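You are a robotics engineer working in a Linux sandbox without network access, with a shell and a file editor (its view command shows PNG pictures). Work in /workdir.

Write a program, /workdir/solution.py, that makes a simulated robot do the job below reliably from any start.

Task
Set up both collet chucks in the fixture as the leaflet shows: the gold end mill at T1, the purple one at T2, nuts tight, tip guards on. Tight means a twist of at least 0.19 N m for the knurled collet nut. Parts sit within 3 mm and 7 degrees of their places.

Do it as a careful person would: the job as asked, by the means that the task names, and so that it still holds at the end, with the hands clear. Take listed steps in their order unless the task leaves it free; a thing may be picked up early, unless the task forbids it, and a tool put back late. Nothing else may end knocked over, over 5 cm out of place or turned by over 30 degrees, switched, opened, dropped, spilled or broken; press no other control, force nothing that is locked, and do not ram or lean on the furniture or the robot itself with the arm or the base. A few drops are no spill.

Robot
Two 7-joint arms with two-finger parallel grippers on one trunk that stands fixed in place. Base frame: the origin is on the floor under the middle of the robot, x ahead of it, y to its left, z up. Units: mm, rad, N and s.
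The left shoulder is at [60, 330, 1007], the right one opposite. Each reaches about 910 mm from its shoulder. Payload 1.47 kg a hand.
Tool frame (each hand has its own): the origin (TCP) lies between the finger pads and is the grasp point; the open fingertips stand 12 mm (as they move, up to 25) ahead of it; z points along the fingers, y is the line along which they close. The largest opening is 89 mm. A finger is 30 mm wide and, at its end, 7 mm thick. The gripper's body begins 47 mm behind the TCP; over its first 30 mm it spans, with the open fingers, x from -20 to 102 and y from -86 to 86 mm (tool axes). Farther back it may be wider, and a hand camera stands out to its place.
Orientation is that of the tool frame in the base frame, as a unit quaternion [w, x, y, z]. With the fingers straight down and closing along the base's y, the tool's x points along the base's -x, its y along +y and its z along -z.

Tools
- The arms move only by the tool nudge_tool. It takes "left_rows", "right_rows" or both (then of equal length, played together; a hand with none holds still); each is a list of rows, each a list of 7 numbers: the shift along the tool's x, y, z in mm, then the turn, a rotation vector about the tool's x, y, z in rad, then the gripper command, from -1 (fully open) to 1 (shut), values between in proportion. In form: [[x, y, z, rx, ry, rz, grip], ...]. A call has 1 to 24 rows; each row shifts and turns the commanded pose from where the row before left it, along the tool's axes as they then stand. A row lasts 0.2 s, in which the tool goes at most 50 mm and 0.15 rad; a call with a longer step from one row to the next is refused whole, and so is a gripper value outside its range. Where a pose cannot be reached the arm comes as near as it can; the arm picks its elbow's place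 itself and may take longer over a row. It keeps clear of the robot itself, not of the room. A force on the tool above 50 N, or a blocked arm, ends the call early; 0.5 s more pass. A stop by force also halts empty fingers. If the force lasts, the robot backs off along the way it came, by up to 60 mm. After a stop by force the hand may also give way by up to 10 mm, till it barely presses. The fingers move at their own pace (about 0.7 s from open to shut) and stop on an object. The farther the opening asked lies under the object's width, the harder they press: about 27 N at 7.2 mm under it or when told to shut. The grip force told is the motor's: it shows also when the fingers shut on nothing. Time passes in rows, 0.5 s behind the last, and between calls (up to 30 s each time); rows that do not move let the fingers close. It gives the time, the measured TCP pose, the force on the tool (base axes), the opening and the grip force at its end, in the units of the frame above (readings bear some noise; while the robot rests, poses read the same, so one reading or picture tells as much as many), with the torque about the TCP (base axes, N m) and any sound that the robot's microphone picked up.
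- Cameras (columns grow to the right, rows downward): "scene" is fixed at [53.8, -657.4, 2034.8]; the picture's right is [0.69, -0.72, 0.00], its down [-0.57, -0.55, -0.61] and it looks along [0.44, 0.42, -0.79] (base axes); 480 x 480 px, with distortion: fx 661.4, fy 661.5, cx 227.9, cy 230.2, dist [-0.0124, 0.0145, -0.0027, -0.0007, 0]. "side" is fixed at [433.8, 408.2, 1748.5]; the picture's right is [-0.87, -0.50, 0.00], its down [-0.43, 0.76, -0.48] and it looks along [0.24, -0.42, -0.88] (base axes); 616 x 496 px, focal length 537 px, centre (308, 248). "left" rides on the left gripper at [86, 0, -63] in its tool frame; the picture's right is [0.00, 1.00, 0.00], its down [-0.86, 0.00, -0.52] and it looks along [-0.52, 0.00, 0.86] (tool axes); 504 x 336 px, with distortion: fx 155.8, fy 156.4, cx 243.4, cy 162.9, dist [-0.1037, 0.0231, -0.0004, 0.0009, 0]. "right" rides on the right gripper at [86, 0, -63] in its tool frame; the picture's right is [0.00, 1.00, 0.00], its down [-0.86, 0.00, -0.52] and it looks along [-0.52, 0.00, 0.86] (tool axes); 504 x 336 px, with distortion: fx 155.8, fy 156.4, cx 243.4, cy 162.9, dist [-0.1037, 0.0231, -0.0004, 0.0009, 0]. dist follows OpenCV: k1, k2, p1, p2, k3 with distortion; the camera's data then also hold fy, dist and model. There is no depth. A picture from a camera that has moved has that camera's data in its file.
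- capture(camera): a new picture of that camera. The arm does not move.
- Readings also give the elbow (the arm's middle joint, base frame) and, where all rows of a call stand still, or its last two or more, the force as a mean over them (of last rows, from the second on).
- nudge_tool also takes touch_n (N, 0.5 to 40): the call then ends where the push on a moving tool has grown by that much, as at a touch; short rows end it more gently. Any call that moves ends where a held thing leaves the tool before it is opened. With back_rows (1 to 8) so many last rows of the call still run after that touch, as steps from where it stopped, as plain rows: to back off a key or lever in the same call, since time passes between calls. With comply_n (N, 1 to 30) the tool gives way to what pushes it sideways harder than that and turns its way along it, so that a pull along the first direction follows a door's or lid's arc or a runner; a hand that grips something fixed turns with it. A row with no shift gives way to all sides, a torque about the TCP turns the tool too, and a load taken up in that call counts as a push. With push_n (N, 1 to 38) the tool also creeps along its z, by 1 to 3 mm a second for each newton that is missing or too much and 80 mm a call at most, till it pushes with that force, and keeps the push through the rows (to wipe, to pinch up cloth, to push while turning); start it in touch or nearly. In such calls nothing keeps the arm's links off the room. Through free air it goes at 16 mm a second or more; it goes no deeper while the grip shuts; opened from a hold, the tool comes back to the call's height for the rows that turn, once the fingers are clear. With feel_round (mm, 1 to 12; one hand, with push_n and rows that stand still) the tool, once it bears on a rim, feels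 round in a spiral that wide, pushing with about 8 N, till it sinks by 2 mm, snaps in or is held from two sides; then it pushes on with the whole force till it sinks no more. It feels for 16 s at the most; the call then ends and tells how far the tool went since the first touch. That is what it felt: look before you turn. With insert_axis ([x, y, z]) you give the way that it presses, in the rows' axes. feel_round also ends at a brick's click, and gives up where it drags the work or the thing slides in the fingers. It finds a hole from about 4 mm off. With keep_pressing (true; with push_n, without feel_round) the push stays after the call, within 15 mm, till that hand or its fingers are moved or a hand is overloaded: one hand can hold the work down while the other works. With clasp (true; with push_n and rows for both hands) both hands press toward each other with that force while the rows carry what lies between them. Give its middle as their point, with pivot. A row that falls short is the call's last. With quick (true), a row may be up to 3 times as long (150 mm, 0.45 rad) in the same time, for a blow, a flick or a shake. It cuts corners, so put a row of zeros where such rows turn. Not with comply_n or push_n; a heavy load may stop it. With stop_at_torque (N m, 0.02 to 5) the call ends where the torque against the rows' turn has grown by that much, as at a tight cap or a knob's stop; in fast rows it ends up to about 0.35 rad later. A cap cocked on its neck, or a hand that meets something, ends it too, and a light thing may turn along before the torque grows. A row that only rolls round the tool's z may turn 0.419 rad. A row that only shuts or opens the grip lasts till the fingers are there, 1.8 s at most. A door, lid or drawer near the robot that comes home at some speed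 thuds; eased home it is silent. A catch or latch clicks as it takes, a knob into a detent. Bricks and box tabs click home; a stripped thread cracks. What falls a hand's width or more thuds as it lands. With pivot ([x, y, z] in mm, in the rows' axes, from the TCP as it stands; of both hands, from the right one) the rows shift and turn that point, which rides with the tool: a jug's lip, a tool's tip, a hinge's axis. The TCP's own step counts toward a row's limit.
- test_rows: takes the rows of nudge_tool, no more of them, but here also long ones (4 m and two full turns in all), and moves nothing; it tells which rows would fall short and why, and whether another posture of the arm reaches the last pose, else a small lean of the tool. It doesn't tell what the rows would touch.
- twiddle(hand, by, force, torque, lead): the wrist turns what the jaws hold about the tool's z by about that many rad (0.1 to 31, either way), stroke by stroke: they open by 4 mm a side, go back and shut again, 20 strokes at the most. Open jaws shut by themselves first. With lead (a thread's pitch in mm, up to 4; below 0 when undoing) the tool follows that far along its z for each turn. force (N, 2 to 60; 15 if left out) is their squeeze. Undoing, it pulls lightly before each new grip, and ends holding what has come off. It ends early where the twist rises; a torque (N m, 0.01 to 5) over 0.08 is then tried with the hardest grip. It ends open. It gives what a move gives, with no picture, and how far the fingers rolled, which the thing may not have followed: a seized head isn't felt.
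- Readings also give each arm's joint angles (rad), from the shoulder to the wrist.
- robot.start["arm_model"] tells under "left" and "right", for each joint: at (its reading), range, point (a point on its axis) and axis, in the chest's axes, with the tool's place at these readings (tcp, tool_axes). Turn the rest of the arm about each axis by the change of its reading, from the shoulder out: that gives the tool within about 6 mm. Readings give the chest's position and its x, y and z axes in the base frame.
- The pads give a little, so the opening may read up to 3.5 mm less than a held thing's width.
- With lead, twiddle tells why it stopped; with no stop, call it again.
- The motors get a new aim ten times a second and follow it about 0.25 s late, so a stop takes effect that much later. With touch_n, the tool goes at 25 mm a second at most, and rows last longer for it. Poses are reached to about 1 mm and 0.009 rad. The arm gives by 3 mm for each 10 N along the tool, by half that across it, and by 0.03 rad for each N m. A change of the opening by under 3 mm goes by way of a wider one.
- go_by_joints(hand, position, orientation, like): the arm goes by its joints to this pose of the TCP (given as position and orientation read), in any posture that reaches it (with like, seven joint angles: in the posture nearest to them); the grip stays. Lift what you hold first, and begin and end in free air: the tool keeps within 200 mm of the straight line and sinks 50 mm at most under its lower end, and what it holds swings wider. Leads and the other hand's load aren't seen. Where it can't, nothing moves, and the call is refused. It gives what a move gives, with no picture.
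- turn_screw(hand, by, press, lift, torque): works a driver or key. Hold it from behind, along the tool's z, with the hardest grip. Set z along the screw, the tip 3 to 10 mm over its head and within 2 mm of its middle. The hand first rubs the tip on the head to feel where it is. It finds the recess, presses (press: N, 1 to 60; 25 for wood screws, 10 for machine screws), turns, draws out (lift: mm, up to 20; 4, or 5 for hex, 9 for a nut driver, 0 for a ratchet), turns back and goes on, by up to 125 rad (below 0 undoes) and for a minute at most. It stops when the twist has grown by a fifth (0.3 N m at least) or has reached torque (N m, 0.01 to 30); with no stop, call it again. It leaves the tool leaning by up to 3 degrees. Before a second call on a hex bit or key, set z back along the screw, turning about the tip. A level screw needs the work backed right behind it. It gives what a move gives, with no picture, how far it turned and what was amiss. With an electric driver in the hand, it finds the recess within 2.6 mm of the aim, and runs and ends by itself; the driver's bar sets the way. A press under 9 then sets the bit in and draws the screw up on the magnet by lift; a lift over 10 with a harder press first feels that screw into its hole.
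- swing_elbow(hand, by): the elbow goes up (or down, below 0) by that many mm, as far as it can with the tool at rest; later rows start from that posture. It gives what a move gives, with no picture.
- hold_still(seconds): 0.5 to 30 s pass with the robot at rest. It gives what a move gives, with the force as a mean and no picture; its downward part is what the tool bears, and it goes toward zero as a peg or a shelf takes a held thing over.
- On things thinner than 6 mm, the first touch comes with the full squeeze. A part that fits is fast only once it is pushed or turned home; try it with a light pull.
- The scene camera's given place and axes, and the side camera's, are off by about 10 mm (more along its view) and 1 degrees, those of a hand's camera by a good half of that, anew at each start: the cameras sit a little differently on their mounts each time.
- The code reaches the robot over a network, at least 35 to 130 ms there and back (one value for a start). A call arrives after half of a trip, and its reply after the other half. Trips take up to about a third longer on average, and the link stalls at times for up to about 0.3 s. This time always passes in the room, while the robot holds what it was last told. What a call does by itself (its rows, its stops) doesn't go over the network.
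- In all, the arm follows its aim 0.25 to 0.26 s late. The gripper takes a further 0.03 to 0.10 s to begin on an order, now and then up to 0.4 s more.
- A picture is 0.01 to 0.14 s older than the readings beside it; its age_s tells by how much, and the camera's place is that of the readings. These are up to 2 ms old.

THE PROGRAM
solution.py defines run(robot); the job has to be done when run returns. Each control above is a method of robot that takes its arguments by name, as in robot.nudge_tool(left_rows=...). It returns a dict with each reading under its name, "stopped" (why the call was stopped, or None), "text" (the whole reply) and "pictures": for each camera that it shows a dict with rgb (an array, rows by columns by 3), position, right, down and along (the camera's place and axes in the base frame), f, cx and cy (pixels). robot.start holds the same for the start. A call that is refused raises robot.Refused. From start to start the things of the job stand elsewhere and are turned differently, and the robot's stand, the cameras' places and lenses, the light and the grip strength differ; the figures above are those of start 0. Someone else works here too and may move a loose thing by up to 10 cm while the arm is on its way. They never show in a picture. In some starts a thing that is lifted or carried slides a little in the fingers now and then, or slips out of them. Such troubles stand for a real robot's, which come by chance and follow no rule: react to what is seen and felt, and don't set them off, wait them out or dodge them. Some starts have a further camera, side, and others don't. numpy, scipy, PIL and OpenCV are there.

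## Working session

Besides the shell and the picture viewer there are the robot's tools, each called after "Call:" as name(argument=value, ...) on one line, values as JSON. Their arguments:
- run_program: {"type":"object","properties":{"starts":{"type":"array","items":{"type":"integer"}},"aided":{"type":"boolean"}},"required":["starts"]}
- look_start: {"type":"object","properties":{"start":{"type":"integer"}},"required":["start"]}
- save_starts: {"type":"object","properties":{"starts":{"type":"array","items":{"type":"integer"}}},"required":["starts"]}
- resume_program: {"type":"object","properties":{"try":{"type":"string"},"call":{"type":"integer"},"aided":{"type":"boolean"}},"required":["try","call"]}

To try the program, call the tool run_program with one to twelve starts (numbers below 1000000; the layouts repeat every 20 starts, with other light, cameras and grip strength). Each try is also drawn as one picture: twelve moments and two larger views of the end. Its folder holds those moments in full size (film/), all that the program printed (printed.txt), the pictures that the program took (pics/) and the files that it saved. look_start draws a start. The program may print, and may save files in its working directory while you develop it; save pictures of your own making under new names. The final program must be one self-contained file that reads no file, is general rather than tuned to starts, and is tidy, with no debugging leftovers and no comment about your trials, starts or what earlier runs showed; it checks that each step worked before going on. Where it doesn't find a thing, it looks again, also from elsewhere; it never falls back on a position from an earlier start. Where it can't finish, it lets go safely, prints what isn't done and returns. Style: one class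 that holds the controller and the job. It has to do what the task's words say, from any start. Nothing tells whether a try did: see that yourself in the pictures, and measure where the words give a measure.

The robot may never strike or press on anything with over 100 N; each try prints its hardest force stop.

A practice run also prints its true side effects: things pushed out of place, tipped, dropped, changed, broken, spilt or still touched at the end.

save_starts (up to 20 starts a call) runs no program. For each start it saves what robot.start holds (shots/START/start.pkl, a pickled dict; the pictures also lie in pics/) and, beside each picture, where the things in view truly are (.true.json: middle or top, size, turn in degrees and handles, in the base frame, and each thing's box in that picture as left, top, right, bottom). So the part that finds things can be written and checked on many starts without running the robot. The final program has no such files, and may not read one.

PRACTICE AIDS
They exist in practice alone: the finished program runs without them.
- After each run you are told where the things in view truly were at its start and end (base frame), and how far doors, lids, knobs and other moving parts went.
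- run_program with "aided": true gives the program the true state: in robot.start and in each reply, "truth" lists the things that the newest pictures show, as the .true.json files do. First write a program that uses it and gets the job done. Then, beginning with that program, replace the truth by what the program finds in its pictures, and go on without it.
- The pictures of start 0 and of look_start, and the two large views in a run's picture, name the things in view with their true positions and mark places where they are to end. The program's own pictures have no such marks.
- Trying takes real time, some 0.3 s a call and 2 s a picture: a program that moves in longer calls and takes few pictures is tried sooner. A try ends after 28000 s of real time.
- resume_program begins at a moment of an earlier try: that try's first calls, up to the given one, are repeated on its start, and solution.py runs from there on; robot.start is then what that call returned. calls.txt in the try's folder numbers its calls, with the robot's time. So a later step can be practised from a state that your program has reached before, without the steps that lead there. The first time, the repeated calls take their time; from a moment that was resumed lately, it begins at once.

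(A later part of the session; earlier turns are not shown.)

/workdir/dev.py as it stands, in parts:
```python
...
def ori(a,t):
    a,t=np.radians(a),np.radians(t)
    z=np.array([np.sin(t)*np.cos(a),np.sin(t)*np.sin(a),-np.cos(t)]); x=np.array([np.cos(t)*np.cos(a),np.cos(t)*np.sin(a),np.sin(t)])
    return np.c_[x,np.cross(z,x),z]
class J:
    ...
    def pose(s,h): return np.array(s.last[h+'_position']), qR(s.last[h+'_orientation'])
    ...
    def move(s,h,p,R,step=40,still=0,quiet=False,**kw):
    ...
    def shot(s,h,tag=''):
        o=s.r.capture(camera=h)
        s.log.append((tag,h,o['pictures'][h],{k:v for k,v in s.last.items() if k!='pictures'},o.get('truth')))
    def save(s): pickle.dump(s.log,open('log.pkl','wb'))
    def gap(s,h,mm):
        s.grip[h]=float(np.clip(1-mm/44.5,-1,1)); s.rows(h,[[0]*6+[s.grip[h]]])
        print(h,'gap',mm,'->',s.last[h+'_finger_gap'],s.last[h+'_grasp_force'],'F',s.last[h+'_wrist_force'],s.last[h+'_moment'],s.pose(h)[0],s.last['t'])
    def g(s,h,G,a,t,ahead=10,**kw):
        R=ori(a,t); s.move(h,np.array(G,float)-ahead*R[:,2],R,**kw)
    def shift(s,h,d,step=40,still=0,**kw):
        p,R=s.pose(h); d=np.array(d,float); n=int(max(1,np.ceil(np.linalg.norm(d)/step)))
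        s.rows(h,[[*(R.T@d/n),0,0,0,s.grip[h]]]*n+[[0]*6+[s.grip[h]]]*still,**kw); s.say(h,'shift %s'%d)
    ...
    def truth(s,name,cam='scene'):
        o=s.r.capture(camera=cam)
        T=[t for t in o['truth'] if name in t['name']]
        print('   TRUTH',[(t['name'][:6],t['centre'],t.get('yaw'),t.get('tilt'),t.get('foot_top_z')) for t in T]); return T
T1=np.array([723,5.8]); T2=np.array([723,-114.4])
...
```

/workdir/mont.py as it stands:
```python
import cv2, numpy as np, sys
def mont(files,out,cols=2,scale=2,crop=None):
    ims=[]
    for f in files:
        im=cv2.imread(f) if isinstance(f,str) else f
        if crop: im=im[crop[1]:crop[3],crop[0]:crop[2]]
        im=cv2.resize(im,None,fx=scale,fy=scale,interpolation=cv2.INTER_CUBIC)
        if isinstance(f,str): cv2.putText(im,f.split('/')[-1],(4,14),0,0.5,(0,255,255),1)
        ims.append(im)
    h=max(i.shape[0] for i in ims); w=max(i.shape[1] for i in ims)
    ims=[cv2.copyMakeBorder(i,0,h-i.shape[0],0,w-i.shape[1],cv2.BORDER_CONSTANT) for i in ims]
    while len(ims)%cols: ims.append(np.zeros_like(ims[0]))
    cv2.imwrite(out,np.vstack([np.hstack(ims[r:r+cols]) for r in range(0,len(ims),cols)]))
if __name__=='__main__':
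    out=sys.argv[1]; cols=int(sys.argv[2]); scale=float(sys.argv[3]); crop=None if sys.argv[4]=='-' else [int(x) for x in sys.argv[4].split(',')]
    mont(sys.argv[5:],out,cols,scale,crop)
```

Call:
run_program(starts=[1,3], aided=true)

```text
start 1: the program ran to its end; ended at 125 s after 116 calls; force stops 0; side effects: none; picture: runs/007_start1/film.png
truly, at the start (base frame, mm): collet chuck middle [738.0, 272.0, 807.0], turned -50.0 degrees; yellow ringed collet middle [657.0, -188.0, 758.0], turned 111.0 degrees; gold coated end mill middle [778.0, -322.0, 779.0], turned 70.0 degrees; yellow tip guard middle [605.0, -226.0, 752.0], turned 76.0 degrees; collet chuck middle [705.0, 189.0, 807.0], turned -8.0 degrees; blue ringed collet middle [606.0, -288.0, 758.0], turned 103.0 degrees; purple coated end mill middle [758.0, -375.0, 782.0], turned 110.0 degrees; blue tip guard middle [595.0, -339.0, 752.0], turned 75.0 degrees; knurled collet nut middle [569.0, 105.0, 751.0], turned 114.0 degrees; knurled collet nut middle [529.0, 232.0, 751.0], turned 97.0 degrees
truly, at the end (base frame, mm): collet chuck middle [723.0, 6.0, 817.0], turned -90.0 degrees; yellow ringed collet middle [724.0, 6.0, 868.0], turned 134.0 degrees; gold coated end mill middle [778.0, -322.0, 779.0], turned 70.0 degrees; yellow tip guard middle [605.0, -226.0, 752.0], turned 76.0 degrees; collet chuck middle [724.0, -115.0, 817.0], turned -91.0 degrees; blue ringed collet middle [724.0, -116.0, 868.0], turned 113.0 degrees; purple coated end mill middle [758.0, -375.0, 782.0], turned 110.0 degrees; blue tip guard middle [595.0, -339.0, 752.0], turned 75.0 degrees; knurled collet nut middle [569.0, 105.0, 751.0], turned 114.0 degrees; knurled collet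 nut middle [529.0, 232.0, 751.0], turned 97.0 degrees; chuck stand middle [722.0, 231.0, 777.0], turned -112.0 degrees; collet chuck leaflet middle [959.0, -160.0, 873.0], turned -85.0 degrees; end mill stand middle [768.0, -348.0, 755.0], turned -110.0 degrees
] 24.7  []
    [723.96   6.09 895.97] [-2.44 -0.99  5.58] [-0.1, 0.12, 0.0] 24.7  []
    [723.98   6.1  895.88] [-4.12 -2.31  9.15] [-0.14, 0.21, 0.02] 24.7  []
   TRUTH [('yellow', [724.0, 6.0, 878.0], 129.0, 0, [860.0, 896.0])]
right gap 50 -> 50.5 0.0 F [-0.6, 0.5, 0.3] [0.0, -0.02, 0.01] [720.1   4.3 905. ] 88.8
right shift [ 0.  0. 40.] G [721.62   5.38 925.85] F [0.3, 0.2, -0.7] M [0.03, -0.02, -0.02] gap 50.5 None [] 89.7
   TRUTH [('yellow', [724.0, 6.0, 868.0], 134.0, 0, [850.0, 886.0])]
right shift [ 0.  0. 40.] G [723.76   6.39 966.87] F [0.4, 0.2, -0.8] M [-0.02, 0.03, 0.01] gap 50.5 None [] 91.7
right gap 45 -> 45.5 0.1 F [-1.5, -0.1, 0.1] [-0.01, -0.01, 0.02] [ 601.9 -288.5  831.5] 98.2
right to [ 601.99 -288.71  785.14] err [-1.4  1.  -0.3] [7. 1. 5.] None 99.4 [-0.07  0.39  0.15  2.32  0.07  0.02 -0.2 ] F [0.7, -0.7, -0.4] 45.5
right gap 0 -> 25.6 27.9 F [-0.2, 0.3, 0.1] [0.0, 0.03, 0.01] [ 600.6 -288.2  784.9] 100.7
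right shift [  0.   0. 164.] G [ 603.5  -287.93  940.67] F [0.02, 0.04, -1.1] M [-0.02, 0.02, -0.03] gap 25.6 None [] 103.1
right to [ 719.13 -115.66  934.14] err [ 0.8  1.7 -3.6] [-3.  3. -1.] None 105.2 [ 0.15  0.53  0.2   1.59 -0.17  0.62  0.11] F [0.7, 0.7, -0.4] 25.6
   TRUTH [('blue r', [725.0, -113.0, 905.0], 111.0, 1, [886.0, 923.0])]
right to [ 719.13 -115.66  923.14] err [-0.2 -0.3  1.1] [ 5. -2.  1.] None 106.5 [ 0.15  0.53  0.2   1.61 -0.16  0.59  0.1 ] F [0.2, -0.1, -1.2] 25.6
    [ 723.49 -116.39  912.28] [ 0.04 -0.07 -1.19] [0.01, 0.03, 0.02] 25.6  []
    [ 723.19 -117.39  909.98] [-0.03 -0.08 -0.87] [0.0, 0.02, 0.02] 25.6  []
    [ 722.79 -116.59  908.88] [-1.74  0.79  2.11] [0.02, 0.03, 0.0] 25.6  []
    [ 722.91 -116.39  908.59] [-3.77 -0.31  5.76] [-0.01, 0.04, 0.03] 25.6  []
    [ 722.95 -116.29  900.36] [-1.97  0.9  -1.21] [0.04, 0.1, 0.0] 25.6  []
    [ 723.17 -115.99  898.47] [-2.84  1.04  0.02] [0.08, 0.11, -0.01] 25.6  []
    [ 723.38 -116.27  895.58] [-2.04  1.75 -0.42] [0.08, 0.06, -0.02] 25.6  []
    [ 723.38 -116.25  895.49] [-3.95  1.24  3.86] [0.09, 0.15, 0.03] 25.6  []
    [ 723.47 -115.87  895.27] [-6.07 -0.2   6.82] [0.05, 0.23, -0.02] 25.6  []
   TRUTH [('blue r', [724.0, -115.0, 878.0], 111.0, 0, [860.0, 896.0])]
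right gap 50 -> 49.6 0.1 F [-0.3, 0.6, 0.4] [-0.02, -0.03, -0.03] [ 719.6 -117.4  904.6] 123.2
right shift [ 0.  0. 40.] G [ 725.33 -115.52  927.9 ] F [-0.1, 0.0, 0.8] M [0.0, 0.01, -0.02] gap 49.6 None [] 124.8
   TRUTH [('blue r', [724.0, -116.0, 868.0], 113.0, 0, [850.0, 886.0])]

start 3: the program ran to its end; ended at 115 s after 115 calls; force stops 0; side effects: none; picture: runs/007_start3/film.png
truly, at the start (base frame, mm): collet chuck middle [730.0, 251.0, 807.0], turned -51.0 degrees; yellow ringed collet middle [576.0, -183.0, 758.0], turned 74.0 degrees; gold coated end mill middle [719.0, -215.0, 779.0], turned 101.0 degrees; yellow tip guard middle [538.0, -290.0, 752.0], turned 67.0 degrees; collet chuck middle [695.0, 168.0, 807.0], turned -9.0 degrees; blue ringed collet middle [560.0, -229.0, 758.0], turned 82.0 degrees; purple coated end mill middle [730.0, -270.0, 782.0], turned 141.0 degrees; blue tip guard middle [650.0, -251.0, 752.0], turned 67.0 degrees; knurled collet nut middle [583.0, 134.0, 751.0], turned 118.0 degrees; knurled collet nut middle [535.0, 288.0, 751.0], turned 71.0 degrees
truly, at the end (base frame, mm): collet chuck middle [723.0, 5.0, 817.0], turned -90.0 degrees; yellow ringed collet middle [724.0, 5.0, 868.0], turned 93.0 degrees; gold coated end mill middle [719.0, -215.0, 779.0], turned 101.0 degrees; yellow tip guard middle [538.0, -290.0, 752.0], turned 67.0 degrees; collet chuck middle [724.0, -115.0, 817.0], turned -90.0 degrees; blue ringed collet middle [724.0, -115.0, 868.0], turned 94.0 degrees; purple coated end mill middle [730.0, -270.0, 782.0], turned 141.0 degrees; blue tip guard middle [650.0, -251.0, 752.0], turned 67.0 degrees; knurled collet nut middle [583.0, 134.0, 751.0],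 turned 118.0 degrees; knurled collet nut middle [535.0, 288.0, 751.0], turned 71.0 degrees; chuck stand middle [713.0, 210.0, 777.0], turned -113.0 degrees; end mill stand middle [724.0, -242.0, 755.0], turned -79.0 degrees; collet chuck leaflet middle [997.0, -18.0, 873.0], turned -98.0 degrees
.01] 25.4  []
    [724.54   5.2  895.66] [-1.3  -0.65  3.59] [-0.02, 0.06, -0.02] 25.4  []
    [724.57   5.22 895.68] [-2.19 -2.04  6.65] [-0.06, 0.09, 0.02] 25.4  []
   TRUTH [('yellow', [724.0, 5.0, 877.0], 91.0, 1, [859.0, 895.0])]
right gap 50 -> 50.1 0.1 F [-0.1, 0.5, 0.5] [0.02, 0.0, 0.02] [720.8   3.3 904.8] 80.6
right shift [ 0.  0. 40.] G [724.33   4.92 928.96] F [0.5, -0.4, 0.1] M [0.0, 0.01, -0.03] gap 50.1 None [] 82.1
   TRUTH [('yellow', [724.0, 5.0, 868.0], 93.0, 0, [850.0, 886.0])]
right shift [ 0.   0.  36.9] G [724.55   4.82 968.07] F [0.7, 0.3, -0.2] M [-0.01, -0.03, 0.0] gap 50.1 None [] 83.3
right gap 45 -> 44.8 0.0 F [0.5, -1.1, 0.5] [-0.04, 0.01, 0.01] [ 557.1 -228.2  834.3] 88.6
right to [ 555.99 -229.71  785.14] err [-0.9  0.7 -0.7] [-3. -0.  3.] None 89.8 [ 0.15  0.31 -0.01  2.45 -0.36 -0.04  0.33] F [-0.5, 0.1, 0.0] 44.8
right gap 0 -> 24.9 25.8 F [0.0, 1.2, 0.0] [0.02, -0.02, -0.02] [ 555.2 -229.   784.8] 90.8
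right shift [  0.   0. 164.] G [ 558.82 -229.81  939.97] F [0.0, 0.13, -1.0] M [-0.01, 0.01, 0.01] gap 24.9 None [] 93.2
right to [ 719.13 -115.66  934.14] err [0.1 0.2 0.1] [ 1.  5. -4.] None 95.7 [ 0.05  0.54  0.32  1.58 -0.26  0.64  0.16] F [0.8, 0.5, -0.9] 24.9
   TRUTH [('blue r', [724.0, -114.0, 908.0], 91.0, 0, [889.0, 926.0])]
right to [ 719.13 -115.66  923.14] err [-0.7  0.3 -0.8] [ 1. -4.  4.] None 97.4 [ 0.05  0.55  0.31  1.61 -0.27  0.6   0.16] F [-0.7, 0.2, -0.9] 24.9
    [ 722.59 -114.02  910.68] [ 0.02  0.16 -1.03] [0.0, 0.01, 0.0] 24.9  []
    [ 722.97 -113.92  907.17] [-0.23 -0.45 -0.67] [-0.01, 0.0, -0.01] 24.9  []
    [ 723.19 -114.32  904.78] [-0.22 -0.17 -0.91] [-0.02, 0.02, 0.0] 24.9  []
    [ 723.29 -114.12  901.48] [ 0.18 -0.28 -0.94] [-0.02, -0.02, -0.03] 24.9  []
    [ 723.66 -114.55  897.46] [-1.58 -1.35 -1.34] [-0.08, 0.09, -0.01] 24.9  []
    [ 723.8  -114.62  896.78] [-2.2  -1.9   0.02] [-0.05, 0.07, 0.0] 24.9  []
    [ 723.7  -114.72  895.78] [-3.89 -2.17  3.32] [-0.13, 0.13, -0.02] 24.9  []
    [ 723.72 -114.74  895.69] [-4.99 -2.81  5.75] [-0.14, 0.19, 0.0] 24.9  []
    [ 723.72 -114.65  895.68] [-6.93 -3.28  9.06] [-0.2, 0.24, -0.01] 24.9  []
   TRUTH [('blue r', [725.0, -114.0, 878.0], 91.0, 1, [860.0, 896.0])]
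right gap 50 -> 50.5 0.2 F [0.0, -0.1, 0.7] [0.0, 0.0, 0.05] [ 719.7 -115.8  904.9] 113.5
right shift [ 0.  0. 40.] G [ 724.33 -113.98  927.2 ] F [-0.2, -0.1, -0.1] M [-0.02, 0.01, -0.02] gap 50.5 None [] 114.3
   TRUTH [('blue r', [724.0, -115.0, 868.0], 94.0, 0, [850.0, 886.0])]
```

```bash
cd /workdir
cat > solution.py <<'EOF'
import sys; sys.path.insert(0,'/workdir')
from dev import *
def run(robot):
    j=J(robot)
    try: job(j)
    except RuntimeError as e: print('ABORT',e)
    j.save()
def job(j):
    for h in ('left','right'): j.grip[h]=1-j.last.get(h+'_finger_gap',55)/44.5
    j.last=j.r.hold_still(seconds=0.5)
    h='right'
    for name,T,at,top,L in (('gold',T1,26,812,66),('purple',T2,18,819,73)):
        t=24
        j.fetch(h,name,top-2,t,35,985,lambda o:5)
        j.g(h,[*T,886+L+8],at,t); j.shot(h,'over'); j.shot('left','observer')
        j.truth(name,h)
        j.g(h,[*T,886+L+1],at,t)
        j.probe(h,48,4,8)
        j.truth(name,h); j.shot('left','observer')
        j.gap(h,40); j.shift(h,[0,0,40]); j.shot(h,'placed'); j.shot('left','observer')
        j.truth(name,h)
    j.move(h,[640,-150,980],ori(35,40))
    h='left'; t=28
    j.fetch(h,'nut',761,t,62,975,lambda o:-20)
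    j.g(h,[*T1,965],-26,t); j.shot(h,'over'); j.shot('right','observer')
    j.truth('nut',h)
    j.g(h,[*T1,910],-26,t,step=10); j.shot(h,'over'); j.shot('right','observer')
    j.probe(h,30,3,6)
    j.truth('nut',h); j.shot(h,'on'); j.shot('right','observer')
EOF
```

```text
(no output)
```

Call:
resume_program(try="runs/007_start3", call=115, aided=true)

```text
start 3: the program ran to its end; ended at 189 s after 90 calls; force stops 0; side effects: cc nut is still touched; picture: runs/008_start3/film.png
truly, at the start (base frame, mm): collet chuck middle [730.0, 251.0, 807.0], turned -51.0 degrees; yellow ringed collet middle [576.0, -183.0, 758.0], turned 74.0 degrees; gold coated end mill middle [719.0, -215.0, 779.0], turned 101.0 degrees; yellow tip guard middle [538.0, -290.0, 752.0], turned 67.0 degrees; collet chuck middle [695.0, 168.0, 807.0], turned -9.0 degrees; blue ringed collet middle [560.0, -229.0, 758.0], turned 82.0 degrees; purple coated end mill middle [730.0, -270.0, 782.0], turned 141.0 degrees; blue tip guard middle [650.0, -251.0, 752.0], turned 67.0 degrees; knurled collet nut middle [583.0, 134.0, 751.0], turned 118.0 degrees; knurled collet nut middle [535.0, 288.0, 751.0], turned 71.0 degrees
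truly, at the end (base frame, mm): collet chuck middle [724.0, 5.0, 817.0], turned -90.0 degrees; yellow ringed collet middle [724.0, 5.0, 868.0], turned 92.0 degrees; gold coated end mill middle [724.0, 5.0, 883.0], turned 103.0 degrees; yellow tip guard middle [538.0, -290.0, 752.0], turned 67.0 degrees; collet chuck middle [724.0, -115.0, 817.0], turned -90.0 degrees; blue ringed collet middle [724.0, -115.0, 868.0], turned 94.0 degrees; purple coated end mill middle [909.0, -140.0, 774.0], turned 81.0 degrees; blue tip guard middle [650.0, -251.0, 752.0], turned 67.0 degrees; knurled collet nut middle [724.0, 5.0, 881.0], turned 110.0 degrees; knurled collet nut middle [535.0, 288.0, 751.0], turned 71.0 degrees; chuck stand middle [713.0, 210.0, 777.0], turned -113.0 degrees; end mill stand middle [724.0, -243.0, 755.0], turned -79.0 degrees; collet chuck leaflet middle [1009.0, -18.0, 873.0], turned -96.0 degrees
8 -114.04  957.87] [-0.98 -0.26  3.04] [-0.02, 0.08, -0.03] 11.9  []
    [ 721.73 -114.11  957.9 ] [-0.31 -0.16  6.47] [-0.03, 0.04, 0.04] 11.9  []
    [ 722.47 -113.78  957.81] [-0.52 -0.07  9.92] [0.0, 0.05, 0.0] 11.9  []
   TRUTH [('purple', [721.0, -114.0, 922.0], 155.0, 1, [886.0, 959.0])]
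right gap 40 -> 40.1 0.2 F [0.6, 0.1, 0.3] [-0.02, -0.01, 0.0] [ 718.2 -115.1  966.8] 157.4
right shift [ 0.  0. 40.] G [ 721.   -114.43  985.48] F [0.6, -0.2, 0.4] M [0.02, 0.05, 0.01] gap 40.1 None [] 158.3
   TRUTH [('purple', [909.0, -140.0, 774.0], 81.0, 30, [740.0, 809.0])]
right to [ 640. -150.  980.] err [-0.6 -0.2  1.2] [-3.  5.  9.] None 159.6 [-0.44  0.15  0.75  2.14  0.47  0.26 -0.77] F [-0.6, 0.7, 0.0] 40.1
left shift [ 0.   0.  25.1] G [635.83 128.22 966.81] F [0.2, -0.2, -0.9] M [0.01, 0.02, 0.0] gap 59.9 None [] 161.2
left gap 62 -> 62.0 0.1 F [0.4, 0.2, 0.5] [0.0, 0.0, 0.0] [579.  135.1 816.1] 165.1
left to [578.59 135.61 769.83] err [-1.1  0.6  1.2] [ 8. -1. -1.] None 166.2 [-0.07  0.51  0.29  2.15 -1.38  0.05  1.16] F [1.3, 0.1, 0.7] 62.0
left gap 0 -> 44.0 25.7 F [0.3, -0.4, 1.4] [0.01, -0.02, -0.03] [577.3 136.2 770.8] 167.5
left shift [  0.   0. 214.] G [581.2  134.87 974.95] F [-0.42, 0.4, -0.65] M [0.03, -0.01, 0.01] gap 43.6 None [] 170.2
left to [718.78   7.86 973.83] err [ 2.   0.  -0.4] [ 1. -1.  1.] None 172.1 [-0.1   0.75  0.81  1.35 -0.73  0.81  0.38] F [0.1, 0.1, -1.0] 43.6
   TRUTH [('knurle', [727.0, 6.0, 954.0], 110.0, 1, [943.0, 965.0]), ('knurle', [535.0, 288.0, 751.0], 71.0, 0, [740.0, 762.0])]
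left to [718.78   7.86 918.83] err [-0.6 -0.6  1.8] [-1. -0.  0.] None 174.8 [-0.09  0.79  0.75  1.43 -0.78  0.69  0.43] F [-0.6, -0.3, -0.9] 43.6
    [721.92   4.73 908.48] [ 0.02  0.2  -1.28] [-0.01, 0.01, 0.03] 43.6  []
    [722.42   4.53 906.28] [ 0.2   0.07 -1.05] [-0.03, 0.0, 0.0] 43.6  []
    [722.72   4.63 902.58] [-0.1   0.05 -1.14] [0.01, 0.03, 0.02] 43.6  []
    [722.72   4.73 900.08] [-0.14 -0.24 -0.79] [-0.01, 0.01, 0.02] 43.6  []
    [722.72   4.73 897.38] [-0.08  0.24 -0.97] [0.0, 0.03, 0.0] 43.6  []
    [723.12   5.33 894.48] [-0.09  0.14 -0.95] [-0.01, 0.01, -0.01] 43.6  []
    [722.91   5.17 892.18] [-0.96  0.91  0.26] [-0.13, 0.11, 0.0] 43.6  []
    [722.93   5.17 892.09] [0.08 1.23 3.76] [-0.12, 0.16, 0.01] 43.6  []
    [722.85   5.17 892.1 ] [-1.51  2.3   7.18] [-0.15, 0.16, -0.02] 43.6  []
   TRUTH [('knurle', [724.0, 5.0, 881.0], 110.0, 0, [870.0, 892.0]), ('knurle', [535.0, 288.0, 751.0], 71.0, 0, [740.0, 762.0])]
```

```bash
cd /workdir; head -42 runs/008_start3/printed.txt | cut -c1-200; python3 - <<'EOF'
import pickle,cv2
from mont import mont
L=pickle.load(open('runs/008_start3/log.pkl','rb'))
print([(i,l[0],l[1]) for i,l in enumerate(L)])
ims=[L[k][2]['rgb'][...,::-1].copy() for k in (1,2,3,4,7,10,21,23,25)]
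mont(ims,'v/a.png',3,3.4,(160,115,330,255))
EOF
```

```text
right shift [ 0.   0.  38.7] G [ 724.31 -115.18  964.79] F [0.4, 0.3, -0.8] M [-0.01, 0.01, 0.03] gap 50.5 None [] 117.1
right gap 35 -> 35.3 0.1 F [0.1, -0.3, 0.5] [-0.01, 0.02, 0.03] [ 714.9 -217.1  864.6] 122.2
right to [ 714.95 -215.35  819.14] err [-0.  -1.   0.6] [-2.  4. -2.] None 123.3 [ 0.04  0.61  0.14  1.8  -0.32  0.34  0.33] F [0.6, -0.3, -0.8] 35.3
right gap 0 -> 10.1 26.4 F [-0.4, 0.8, -0.1] [0.08, 0.03, 0.03] [ 714.6 -215.9  819.4] 124.5
right shift [  0.   0. 175.] G [ 719.22 -215.97  985.75] F [-0.18, 0.1, -0.22] M [0.01, 0.03, -0.06] gap 10.1 None [] 126.9
right to [719.34   4.02 969.14] err [-0.8 -1.6 -0.1] [ 4. -6. -1.] None 129.4 [ 0.23  0.67  0.35  1.27 -0.3   0.81  0.17] F [0.5, -0.6, -1.0] 10.1
   TRUTH [('gold c', [722.0, 4.0, 928.0], 123.0, 1, [895.0, 962.0])]
right to [719.34   4.02 962.14] err [-0.3  1.8 -0.1] [-1.  0.  8.] None 131.1 [ 0.24  0.69  0.35  1.26 -0.31  0.82  0.17] F [0.1, -0.5, -1.0] 10.1
    [721.75   8.2  950.17] [ 0.23 -0.18  2.15] [0.0, -0.06, -0.03] 10.1  []
    [721.75   8.3  950.17] [-0.7  -0.79  6.24] [-0.05, 0.04, 0.01] 10.1  []
    [721.99   9.13 950.19] [-1.53 -1.15  9.82] [-0.01, 0.07, 0.01] 10.1  []
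   TRUTH [('gold c', [722.0, 9.0, 919.0], 123.0, 0, [886.0, 952.0])]
right gap 40 -> 40.1 0.0 F [-0.1, -1.2, -0.1] [-0.02, 0.04, 0.02] [717.9   7.1 959.2] 137.6
right shift [ 0.  0. 40.] G [721.99   9.95 977.73] F [-0.2, 0.6, -2.4] M [0.0, -0.02, 0.0] gap 40.1 None [] 138.4
   TRUTH [('gold c', [724.0, 5.0, 883.0], 103.0, 0, [850.0, 916.0])]
right shift [0. 0. 1.] G [722.53   9.86 981.85] F [0.4, -0.2, 1.1] M [0.04, -0.01, -0.04] gap 40.1 None [] 139.4
right gap 35 -> 34.7 0.1 F [-0.7, -0.1, -0.2] [-0.01, 0.01, 0.01] [ 726.  -268.5  870.8] 144.0
right to [ 725.95 -270.35  826.14] err [ 1.4 -0.8  1.1] [ 1. -3. -3.] None 145.3 [-0.07  0.61  0.16  1.78 -0.23  0.34  0.16] F [-0.9, 0.1, 0.1] 34.7
right gap 0 -> 11.9 25.5 F [0.7, 1.2, 0.2] [0.0, 0.0, -0.03] [ 727.2 -270.8  827.1] 146.3
right shift [  0.   0. 168.] G [ 729.78 -271.65  985.68] F [-0.01, 0.09, -1.2] M [-0.08, 0.01, -0.04] gap 11.9 None [] 148.6
right to [ 719.13 -115.66  976.14] err [2.8 0.5 2.5] [ 1.  1. -2.] None 150.1 [ 0.05  0.5   0.33  1.51 -0.23  0.74  0.14] F [-0.3, -0.3, -1.6] 11.9
   TRUTH [('purple', [724.0, -113.0, 934.0], 155.0, 1, [897.0, 971.0])]
right to [ 719.13 -115.66  969.14] err [-0.9 -0.  -0.1] [ 1.  1. -2.] None 151.2 [ 0.05  0.49  0.33  1.55 -0.23  0.71  0.14] F [-0.1, -0.2, -0.8] 11.9
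    [ 721.88 -114.04  957.87] [-0.98 -0.26  3.04] [-0.02, 0.08, -0.03] 11.9  []
    [ 721.73 -114.11  957.9 ] [-0.31 -0.16  6.47] [-0.03, 0.04, 0.04] 11.9  []
    [ 722.47 -113.78  957.81] [-0.52 -0.07  9.92] [0.0, 0.05, 0.0] 11.9  []
   TRUTH [('purple', [721.0, -114.0, 922.0], 155.0, 1, [886.0, 959.0])]
right gap 40 -> 40.1 0.2 F [0.6, 0.1, 0.3] [-0.02, -0.01, 0.0] [ 718.2 -115.1  966.8] 157.4
right shift [ 0.  0. 40.] G [ 721.   -114.43  985.48] F [0.6, -0.2, 0.4] M [0.02, 0.05, 0.01] gap 40.1 None [] 158.3
   TRUTH [('purple', [909.0, -140.0, 774.0], 81.0, 30, [740.0, 809.0])]
right to [ 640. -150.  980.] err [-0.6 -0.2  1.2] [-3.  5.  9.] None 159.6 [-0.44  0.15  0.75  2.14  0.47  0.26 -0.77] F [-0.6, 0.7, 0.0] 40.1
left shift [ 0.   0.  25.1] G [635.83 128.22 966.81] F [0.2, -0.2, -0.9] M [0.01, 0.02, 0.0] gap 59.9 None [] 161.2
left gap 62 -> 62.0 0.1 F [0.4, 0.2, 0.5] [0.0, 0.0, 0.0] [579.  135.1 816.1] 165.1
left to [578.59 135.61 769.83] err [-1.1  0.6  1.2] [ 8. -1. -1.] None 166.2 [-0.07  0.51  0.29  2.15 -1.38  0.05  1.16] F [1.3, 0.1, 0.7] 62.0
left gap 0 -> 44.0 25.7 F [0.3, -0.4, 1.4] [0.01, -0.02, -0.03] [577.3 136.2 770.8] 167.5
left shift [  0.   0. 214.] G [581.2  134.87 974.95] F [-0.42, 0.4, -0.65] M [0.03, -0.01, 0.01] gap 43.6 None [] 170.2
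left to [718.78   7.86 973.83] err [ 2.   0.  -0.4] [ 1. -1.  1.] None 172.1 [-0.1   0.75  0.81  1.35 -0.73  0.81  0.38] F [0.1, 0.1, -1.0] 43.6
   TRUTH [('knurle', [727.0, 6.0, 954.0], 110.0, 1, [943.0, 965.0]), ('knurle', [535.0, 288.0, 751.0], 71.0, 0, [740.0, 762.0])]
left to [718.78   7.86 918.83] err [-0.6 -0.6  1.8] [-1. -0.  0.] None 174.8 [-0.09  0.79  0.75  1.43 -0.78  0.69  0.43] F [-0.6, -0.3, -0.9] 43.6
    [721.92   4.73 908.48] [ 0.02  0.2  -1.28] [-0.01, 0.01, 0.03] 43.6  []
    [722.42   4.53 906.28] [ 0.2   0.07 -1.05] [-0.03, 0.0, 0.0] 43.6  []
    [722.72   4.63 902.58] [-0.1   0.05 -1.14] [0.01, 0.03, 0.02] 43.6  []
[(0, 'hover gold', 'right'), (1, 'near gold', 'right'), (2, 'pre gold', 'right'), (3, 'held gold', 'right'), (4, 'over', 'right'), (5, 'observer', 'left'), (6, 'observer', 'left'), (7, 'placed', 'right'), (8, 'observer', 'left'), (9, 'hover purple', 'right'), (10, 'near purple', 'right'), (11, 'pre purple', 'right'), (12, 'held purple', 'right'), (13, 'over', 'right'), (14, 'observer', 'left'), (15, 'observer', 'left'), (16, 'placed', 'right'), (17, 'observer', 'left'), (18, 'hover nut', 'left'), (19, 'near nut', 'left'), (20, 'pre nut', 'left'), (21, 'held nut', 'left'), (22, 'over', 'left'), (23, 'observer', 'right'), (24, 'over', 'left'), (25, 'observer', 'right'), (26, 'on', 'left'), (27, 'observer', 'right')]
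```

View /workdir/v/a.png

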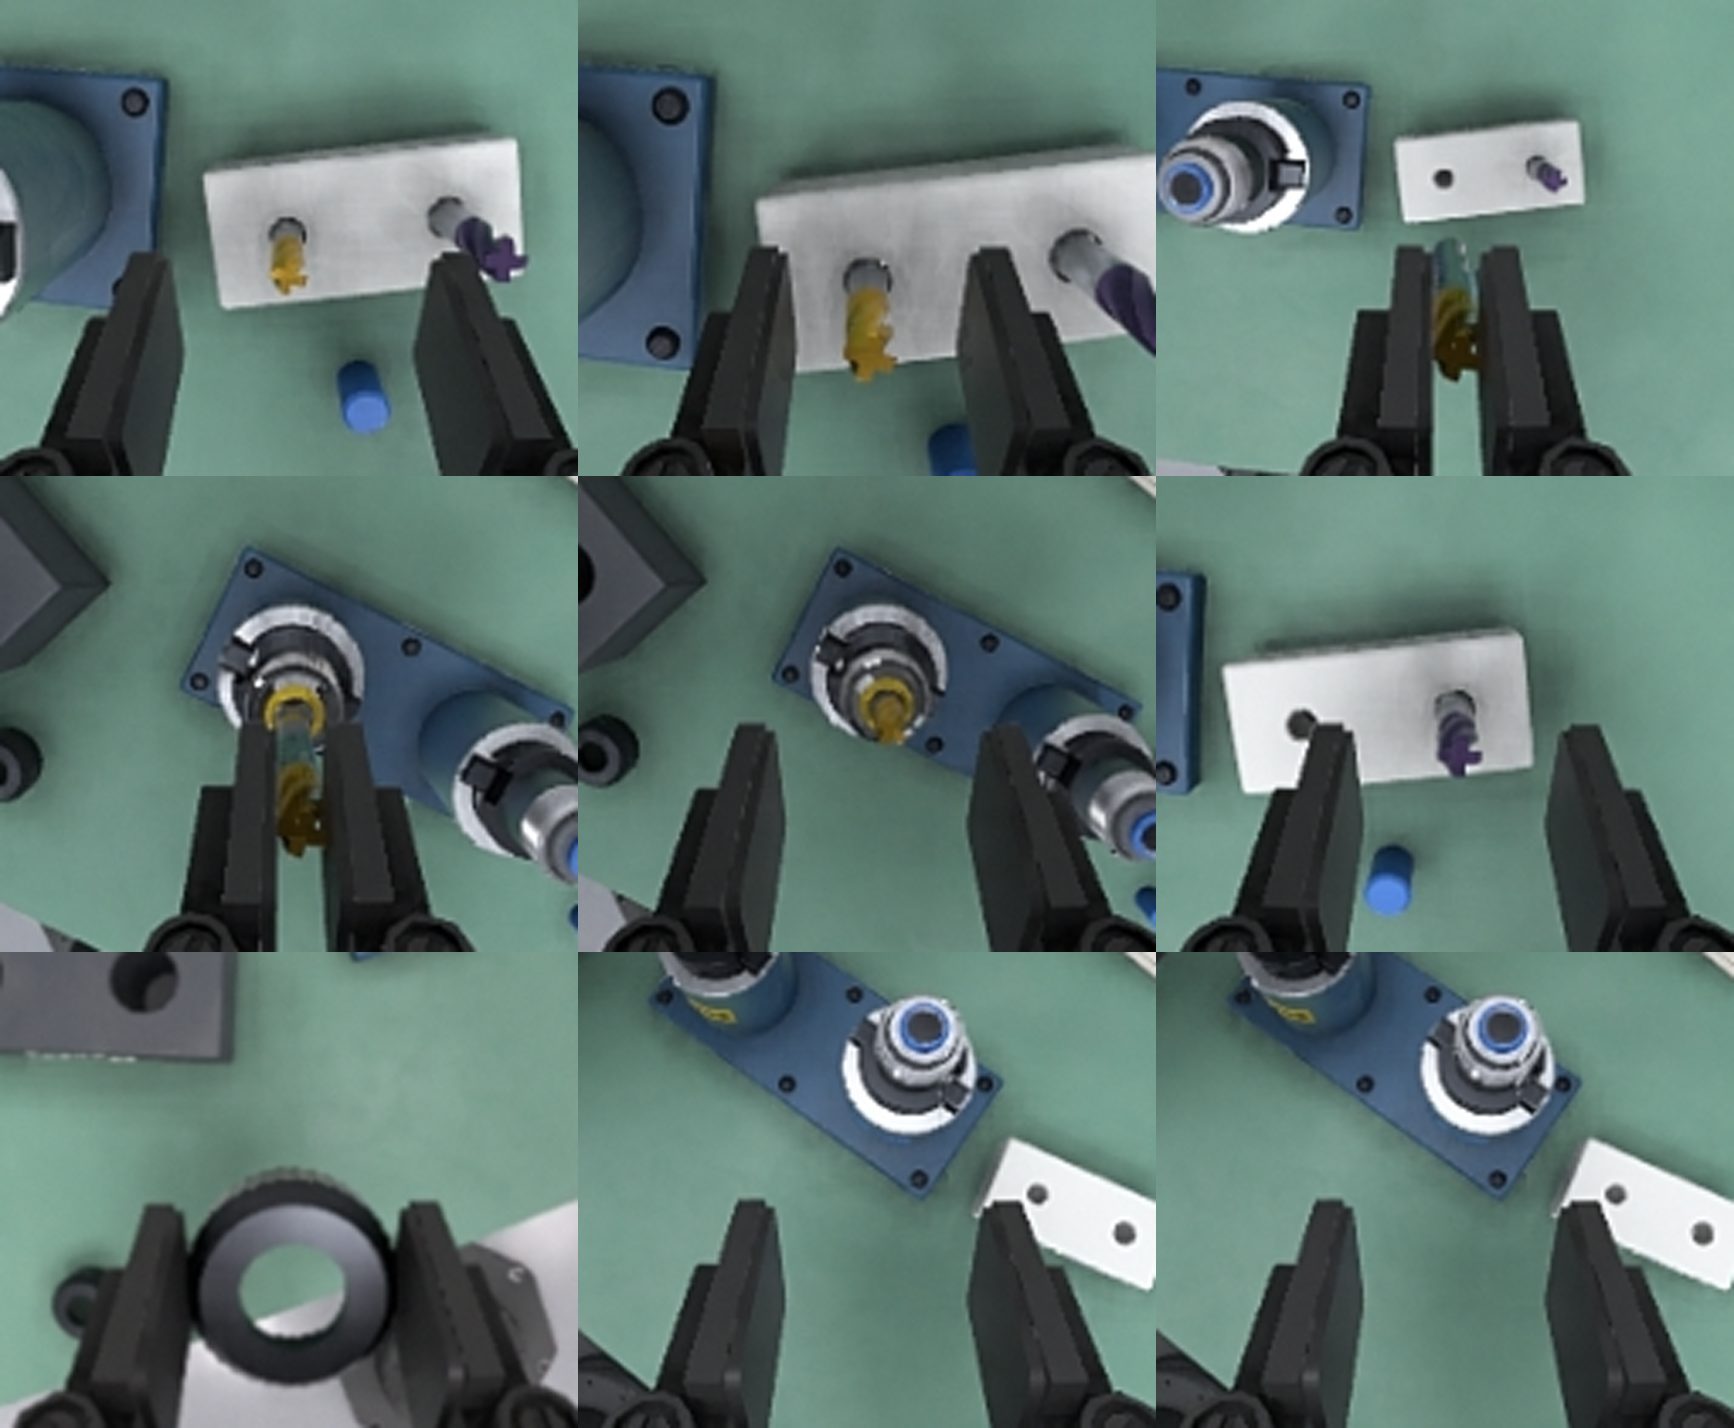

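```bash
cd /workdir
tail -3 runs/008_start3/calls.txt
cat >> dev.py <<'EOF'
class K(J):
    """with commanded-pose tracking"""
    def __init__(s,robot):
        J.__init__(s,robot); s.last=robot.hold_still(seconds=0.5); s.aim={h:s.pose(h) for h in ('left','right')}
        for h in s.aim: s.grip[h]=1 if s.last[h+'_grasp_force']>10 else 1-s.last[h+'_finger_gap']/44.5
    def play(s,h,poses,blend=0,**kw):
        rows=[]; p0,R0=s.aim[h]
        for p,R in poses:
            rows.append([*(R0.T@(p-p0)),*Rot.from_matrix(R0.T@R).as_rotvec(),s.grip[h]]); p0,R0=p,R
        s.rows(h,rows,**kw)
        s.aim[h]=s.pose(h) if s.last['stopped'] else (p0,R0)
        if blend and not s.last['stopped']:
            p,R=s.pose(h); s.aim[h]=(p0+blend*(p-p0),R0@Rot.from_rotvec(blend*Rot.from_matrix(R0.T@R).as_rotvec()).as_matrix())
    def move(s,h,p,R,step=40,still=1,quiet=False,blend=0.35,**kw):
        p0,R0=s.aim[h]; p=np.array(p,float); rv=Rot.from_matrix(R0.T@R).as_rotvec()
        n=int(max(1,np.ceil(np.linalg.norm(p-p0)/step),np.ceil(np.linalg.norm(rv)/0.14)))
        s.play(h,[(p0+(p-p0)*k/n,R0@Rot.from_rotvec(rv*k/n).as_matrix()) for k in range(1,n+1)]+[(p,R)]*still,blend,**kw)
        p1,R1=s.pose(h)
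        if not quiet: print(h,'to',p,'err',np.round(p1-p,1),np.round(Rot.from_matrix(R1@R.T).as_rotvec()*1000,0),s.last['stopped'],s.last['t'],np.array(s.last[h+'_joint angles']),'F',s.last[h+'_wrist_force'],s.last[h+'_finger_gap'])
    def shift(s,h,d,step=40,still=0,**kw):
        s.move(h,s.aim[h][0]+d,s.aim[h][1],step,still,True,0,**kw); s.say(h,'shift %s'%d)
    def turn(s,h,c,deg,dz=0,step=8,still=0,**kw):
        p0,R0=s.aim[h]; n=int(np.ceil(abs(deg)/step)); c=np.array([*c[:2],0.]); P=[]
        for k in range(1,n+1):
            Q=Rot.from_rotvec([0,0,np.radians(deg)*k/n]).as_matrix(); P.append((c+Q@(p0-c)+[0,0,dz*k/n],Q@R0))
        s.play(h,P+P[-1:]*still,**kw)
        p,R=s.pose(h); F=np.array(s.last.get(h+'_mean force',s.last[h+'_wrist_force']))
        s.say(h,'turn %.0f az %.1f tz %.2f'%(deg,np.degrees(np.arctan2(R[1,0],R[0,0])),s.last[h+'_moment'][2]+np.cross(p-c,F)[2]))
    def probe(s,h,total,step,fmax):
        for k in range(int(total/step)):
            s.shift(h,[0,0,-step],step=step/2,still=3)
            if s.last[h+'_mean force'][2]>fmax: break
    def say(s,h,tag):
        p,R=s.pose(h); extra=[l[:90] for l in s.last['text'].split('\n') if not l.startswith(('t:','left_','right_','chest','left joints','right joints','stops so'))]
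        print(h,tag,'G',p+10*R[:,2],'F',s.last.get(h+'_mean force',s.last[h+'_wrist_force']),'M',s.last[h+'_moment'],'gap',s.last[h+'_finger_gap'],extra or '',s.last['t'])
T1=np.array([723.7,5.2]); T2=np.array([723.7,-114.8])
EOF
cat > solution.py <<'EOF'
import sys; sys.path.insert(0,'/workdir')
from dev import *
def run(robot):
    j=K(robot)
    try: job(j)
    except RuntimeError as e: print('ABORT',e)
    j.save()
def job(j):
    h='left'; t=28
    j.shift(h,[0,0,-1],still=2)
    j.turn(h,T1,-40,-0.17,still=2,stop_at_torque=0.3); j.truth('nut',h)
    for k in range(22):
        z=j.pose(h)[0][2]+10*j.pose(h)[1][2,2]
        j.gap(h,54)
        a=np.degrees(np.arctan2(j.aim[h][1][1,0],j.aim[h][1][0,0]))
        j.turn(h,T1,20-a); j.g(h,[*T1,z],20,t,quiet=True)
        j.gap(h,0)
        j.turn(h,T1,-90,-0.375,still=2,stop_at_torque=0.3); j.truth('nut',h)
        if j.last['stopped']: break
    j.shift(h,[0,0,0],still=3)
    j.shot(h,'tight'); j.shot('right','observer')
EOF
```

```text
203 189.0 s capture
204 189.1 s capture
205 189.1 s capture
```

Call:
resume_program(try="runs/008_start3", call=205, aided=true)

```text
start 3: the program ran to its end; ended at 315 s after 79 calls; force stops 0; side effects: cc nut is still touched; picture: runs/009_start3/film.png
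truly, at the start (base frame, mm): collet chuck middle [730.0, 251.0, 807.0], turned -51.0 degrees; yellow ringed collet middle [576.0, -183.0, 758.0], turned 74.0 degrees; gold coated end mill middle [719.0, -215.0, 779.0], turned 101.0 degrees; yellow tip guard middle [538.0, -290.0, 752.0], turned 67.0 degrees; collet chuck middle [695.0, 168.0, 807.0], turned -9.0 degrees; blue ringed collet middle [560.0, -229.0, 758.0], turned 82.0 degrees; purple coated end mill middle [730.0, -270.0, 782.0], turned 141.0 degrees; blue tip guard middle [650.0, -251.0, 752.0], turned 67.0 degrees; knurled collet nut middle [583.0, 134.0, 751.0], turned 118.0 degrees; knurled collet nut middle [535.0, 288.0, 751.0], turned 71.0 degrees
truly, at the end (base frame, mm): collet chuck middle [723.0, 5.0, 817.0], turned -91.0 degrees; yellow ringed collet middle [723.0, 5.0, 868.0], turned 91.0 degrees; gold coated end mill middle [723.0, 5.0, 883.0], turned 102.0 degrees; yellow tip guard middle [538.0, -290.0, 752.0], turned 67.0 degrees; collet chuck middle [724.0, -115.0, 817.0], turned -90.0 degrees; blue ringed collet middle [724.0, -115.0, 868.0], turned 94.0 degrees; purple coated end mill middle [909.0, -140.0, 774.0], turned 81.0 degrees; blue tip guard middle [650.0, -251.0, 752.0], turned 67.0 degrees; knurled collet nut middle [723.0, 5.0, 876.0], turned 109.0 degrees; knurled collet nut middle [535.0, 288.0, 751.0], turned 71.0 degrees; chuck stand middle [713.0, 210.0, 777.0], turned -113.0 degrees; end mill stand middle [724.0, -243.0, 755.0], turned -79.0 degrees; collet chuck leaflet middle [1009.0, -18.0, 873.0], turned -96.0 degrees
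] M [0.07, -0.04, 0.02] gap 43.4  275.1
   TRUTH [('knurle', [723.0, 5.0, 877.0], 65.0, 0, [866.0, 889.0]), ('knurle', [535.0, 288.0, 751.0], 71.0, 0, [740.0, 762.0])]
left gap 54 -> 53.3 0.1 F [-0.1, 0.0, 0.5] [0.02, -0.03, 0.03] [722.7   8.9 880.9] 276.1
left turn 90 az 20.3 tz -2.37 G [723.8    6.12 872.27] F [0.9, 0.7, 0.6] M [-0.01, -0.01, 0.01] gap 53.3  279.0
left gap 0 -> 43.3 25.8 F [0.1, -0.5, 0.4] [-0.02, -0.01, 0.03] [719.6   3.5 881.2] 281.6
left turn -90 az -69.7 tz -0.91 G [722.91   4.59 872.17] F [-0.06, 0.47, 0.18] M [-0.01, 0.0, -0.01] gap 43.3  285.0
   TRUTH [('knurle', [723.0, 5.0, 877.0], -25.0, 0, [866.0, 888.0]), ('knurle', [535.0, 288.0, 751.0], 71.0, 0, [740.0, 762.0])]
left gap 54 -> 53.5 0.0 F [-0.2, -0.3, 0.2] [0.0, 0.02, -0.01] [721.2   9.  881.1] 286.0
left turn 90 az 20.1 tz -1.59 G [722.73   6.01 872.38] F [-0.7, 0.2, 0.1] M [-0.01, 0.02, 0.05] gap 53.5  288.9
left gap 0 -> 43.0 25.9 F [0.9, 0.1, 2.7] [-0.03, 0.01, 0.0] [717.9   3.5 882.6] 291.5
left turn -90 az -69.7 tz 6.56 G [722.83   5.58 873.38] F [-1.32, -0.08, 2.92] M [0.04, 0.01, 0.02] gap 43.0  294.9
   TRUTH [('knurle', [723.0, 5.0, 877.0], -114.0, 0, [866.0, 888.0]), ('knurle', [535.0, 288.0, 751.0], 71.0, 0, [740.0, 762.0])]
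left gap 54 -> 53.7 0.2 F [0.1, 0.3, -0.1] [0.0, 0.0, 0.0] [721.9  10.6 880.9] 295.9
left turn 90 az 20.2 tz -3.41 G [723.64   6.54 872.49] F [0.6, 0.8, 0.1] M [-0.04, 0.0, 0.01] gap 53.7  298.8
left gap 0 -> 43.2 25.4 F [-0.3, -0.1, 0.3] [0.03, 0.02, 0.02] [719.9   3.9 883.1] 301.4
left turn -90 az -70.2 tz 0.43 G [723.31   4.55 873.89] F [1.29, -2.66, -0.11] M [0.0, 0.0, 0.01] gap 43.2  304.8
   TRUTH [('knurle', [723.0, 6.0, 876.0], 155.0, 0, [865.0, 887.0]), ('knurle', [535.0, 288.0, 751.0], 71.0, 0, [740.0, 762.0])]
left gap 54 -> 53.7 0.0 F [-0.2, 0.0, 0.1] [0.01, -0.04, 0.01] [721.6  10.3 882.5] 305.8
left turn 90 az 20.0 tz -3.76 G [723.     6.05 873.97] F [0.4, 0.8, 0.9] M [-0.01, 0.02, 0.0] gap 53.7  308.7
left gap 0 -> 43.3 25.6 F [-0.1, 0.5, -0.3] [-0.02, -0.02, 0.0] [718.4   3.9 882.8] 311.1
left turn -90 az -26.4 tz -1.55 G [722.62   5.14 873.77] F [-0.3, 0.4, 0.7] M [0.02, -0.04, -0.03] gap 43.3 ['stopped in row 7 (left hand): the torque grew by the amount asked; the commanded pose is n'] 313.3
   TRUTH [('knurle', [723.0, 5.0, 876.0], 109.0, 0, [865.0, 887.0]), ('knurle', [535.0, 288.0, 751.0], 71.0, 0, [740.0, 762.0])]
left shift [0, 0, 0] G [722.62   5.14 873.77] F [-0.6, -0.6, -0.01] M [0.04, -0.01, -0.06] gap 43.3  314.7
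```

```bash
cd /workdir; grep -E "turn -|TRUTH|shift" runs/009_start3/printed.txt | sed "s/, ('knurle', \[535.*//" | cut -c1-220
```

```text
left shift [0, 0, -1] G [722.77   5.19 891.91] F [-2.01, 3.04, 8.14] M [-0.07, 0.18, 0.01] gap 43.5  191.4
left turn -40 az -65.9 tz 8.69 G [723.69   5.55 891.7 ] F [-2.65, 2.0, 8.04] M [-0.06, 0.04, 0.04] gap 43.5  193.3
   TRUTH [('knurle', [724.0, 5.0, 880.0], 70.0, 0, [869.0, 891.0])
left turn -90 az -70.2 tz 2.11 G [722.87   5.08 884.97] F [-0.64, 0.28, 1.34] M [0.04, 0.05, 0.03] gap 44.0  203.7
   TRUTH [('knurle', [723.0, 5.0, 880.0], -21.0, 0, [869.0, 891.0])
left turn -90 az -70.1 tz 1.06 G [722.81   5.13 879.35] F [-0.07, -0.32, 0.0] M [0.04, 0.02, -0.04] gap 43.8  213.4
   TRUTH [('knurle', [723.0, 6.0, 880.0], -111.0, 0, [869.0, 891.0])
left turn -90 az -69.9 tz 1.67 G [723.05   5.42 876.75] F [-0.61, 0.51, -0.51] M [0.03, -0.01, -0.01] gap 44.1  223.2
   TRUTH [('knurle', [723.0, 6.0, 879.0], 159.0, 0, [868.0, 890.0])
left turn -90 az -70.1 tz 13.89 G [723.55   5.16 875.67] F [-3.15, -0.01, 0.89] M [0.07, -0.05, 0.01] gap 44.2  233.1
   TRUTH [('knurle', [723.0, 6.0, 879.0], 68.0, 0, [868.0, 890.0])
left turn -90 az -70.2 tz 16.30 G [723.22   4.69 873.37] F [-4.76, 1.09, 1.33] M [0.08, 0.03, 0.03] gap 43.6  243.5
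   TRUTH [('knurle', [723.0, 5.0, 879.0], -22.0, 0, [868.0, 890.0])
left turn -90 az -70.1 tz 7.88 G [723.19   4.64 871.39] F [-1.15, -1.6, 1.34] M [0.01, 0.04, 0.03] gap 43.6  253.7
   TRUTH [('knurle', [723.0, 6.0, 878.0], -114.0, 0, [867.0, 889.0])
left turn -90 az -70.1 tz -1.09 G [722.99   4.24 871.79] F [1.75, -2.19, -0.11] M [0.01, 0.0, 0.0] gap 43.3  265.0
   TRUTH [('knurle', [723.0, 6.0, 878.0], 155.0, 0, [867.0, 889.0])
left turn -90 az -70.0 tz 11.01 G [723.21   4.9  872.25] F [-3.54, 1.76, 0.24] M [0.07, -0.04, 0.02] gap 43.4  275.1
   TRUTH [('knurle', [723.0, 5.0, 877.0], 65.0, 0, [866.0, 889.0])
left turn -90 az -69.7 tz -0.91 G [722.91   4.59 872.17] F [-0.06, 0.47, 0.18] M [-0.01, 0.0, -0.01] gap 43.3  285.0
   TRUTH [('knurle', [723.0, 5.0, 877.0], -25.0, 0, [866.0, 888.0])
left turn -90 az -69.7 tz 6.56 G [722.83   5.58 873.38] F [-1.32, -0.08, 2.92] M [0.04, 0.01, 0.02] gap 43.0  294.9
   TRUTH [('knurle', [723.0, 5.0, 877.0], -114.0, 0, [866.0, 888.0])
left turn -90 az -70.2 tz 0.43 G [723.31   4.55 873.89] F [1.29, -2.66, -0.11] M [0.0, 0.0, 0.01] gap 43.2  304.8
   TRUTH [('knurle', [723.0, 6.0, 876.0], 155.0, 0, [865.0, 887.0])
left turn -90 az -26.4 tz -1.55 G [722.62   5.14 873.77] F [-0.3, 0.4, 0.7] M [0.02, -0.04, -0.03] gap 43.3 ['stopped in row 7 (left hand): the torque grew by the amount asked; the commanded pose is n'] 313.3
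   TRUTH [('knurle', [723.0, 5.0, 876.0], 109.0, 0, [865.0, 887.0])
left shift [0, 0, 0] G [722.62   5.14 873.77] F [-0.6, -0.6, -0.01] M [0.04, -0.01, -0.06] gap 43.3  314.7
```

```bash
cd /workdir
sed -i 's/np.cross(p-c,F)\[2\]/np.cross(p-c,F)[2]\/1000/' dev.py
cat > solution.py <<'EOF'
import sys; sys.path.insert(0,'/workdir')
from dev import *
def run(robot):
    j=K(robot)
    try: job(j)
    except RuntimeError as e: print('ABORT',e)
    j.save()
def job(j):
    h='left'; t=28
    for k in range(14):
        j.turn(h,T1,-0.7,0,still=3)
        if abs(j.last[h+'_moment'][2])>0.45: break
    j.truth('nut',h)
    j.shift(h,[0,0,0],still=5)
    j.gap(h,60); j.shift(h,[0,0,80]); j.truth('nut',h); j.shot(h,'tight')
    j.move(h,[640,110,900],ori(-40,50))
    h='right'; t=24
    j.fetch(h,'yellow tip',767,t,38,980,lambda o:5)
    j.g(h,[*T1,916+27+8],26,t); j.shot(h,'over'); j.shot('left','observer')
    j.truth('yellow tip',h)
    j.g(h,[*T1,916+27+2],26,t)
    j.probe(h,34,2,12)
    j.truth('yellow tip',h); j.shot('left','observer')
    j.probe(h,6,1,-100)
    j.truth('yellow tip',h)
    j.shift(h,[0,0,0],still=3)
    for k in range(6): j.shift(h,[0,0,1.5],still=3)
    j.truth('yellow tip',h)
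    j.shift(h,[0,0,-9],step=2,still=3)
    j.gap(h,40); j.shift(h,[0,0,40]); j.shot(h,'placed'); j.shot('left','observer')
    j.truth('yellow tip',h)
EOF
```

```text
(no output)
```

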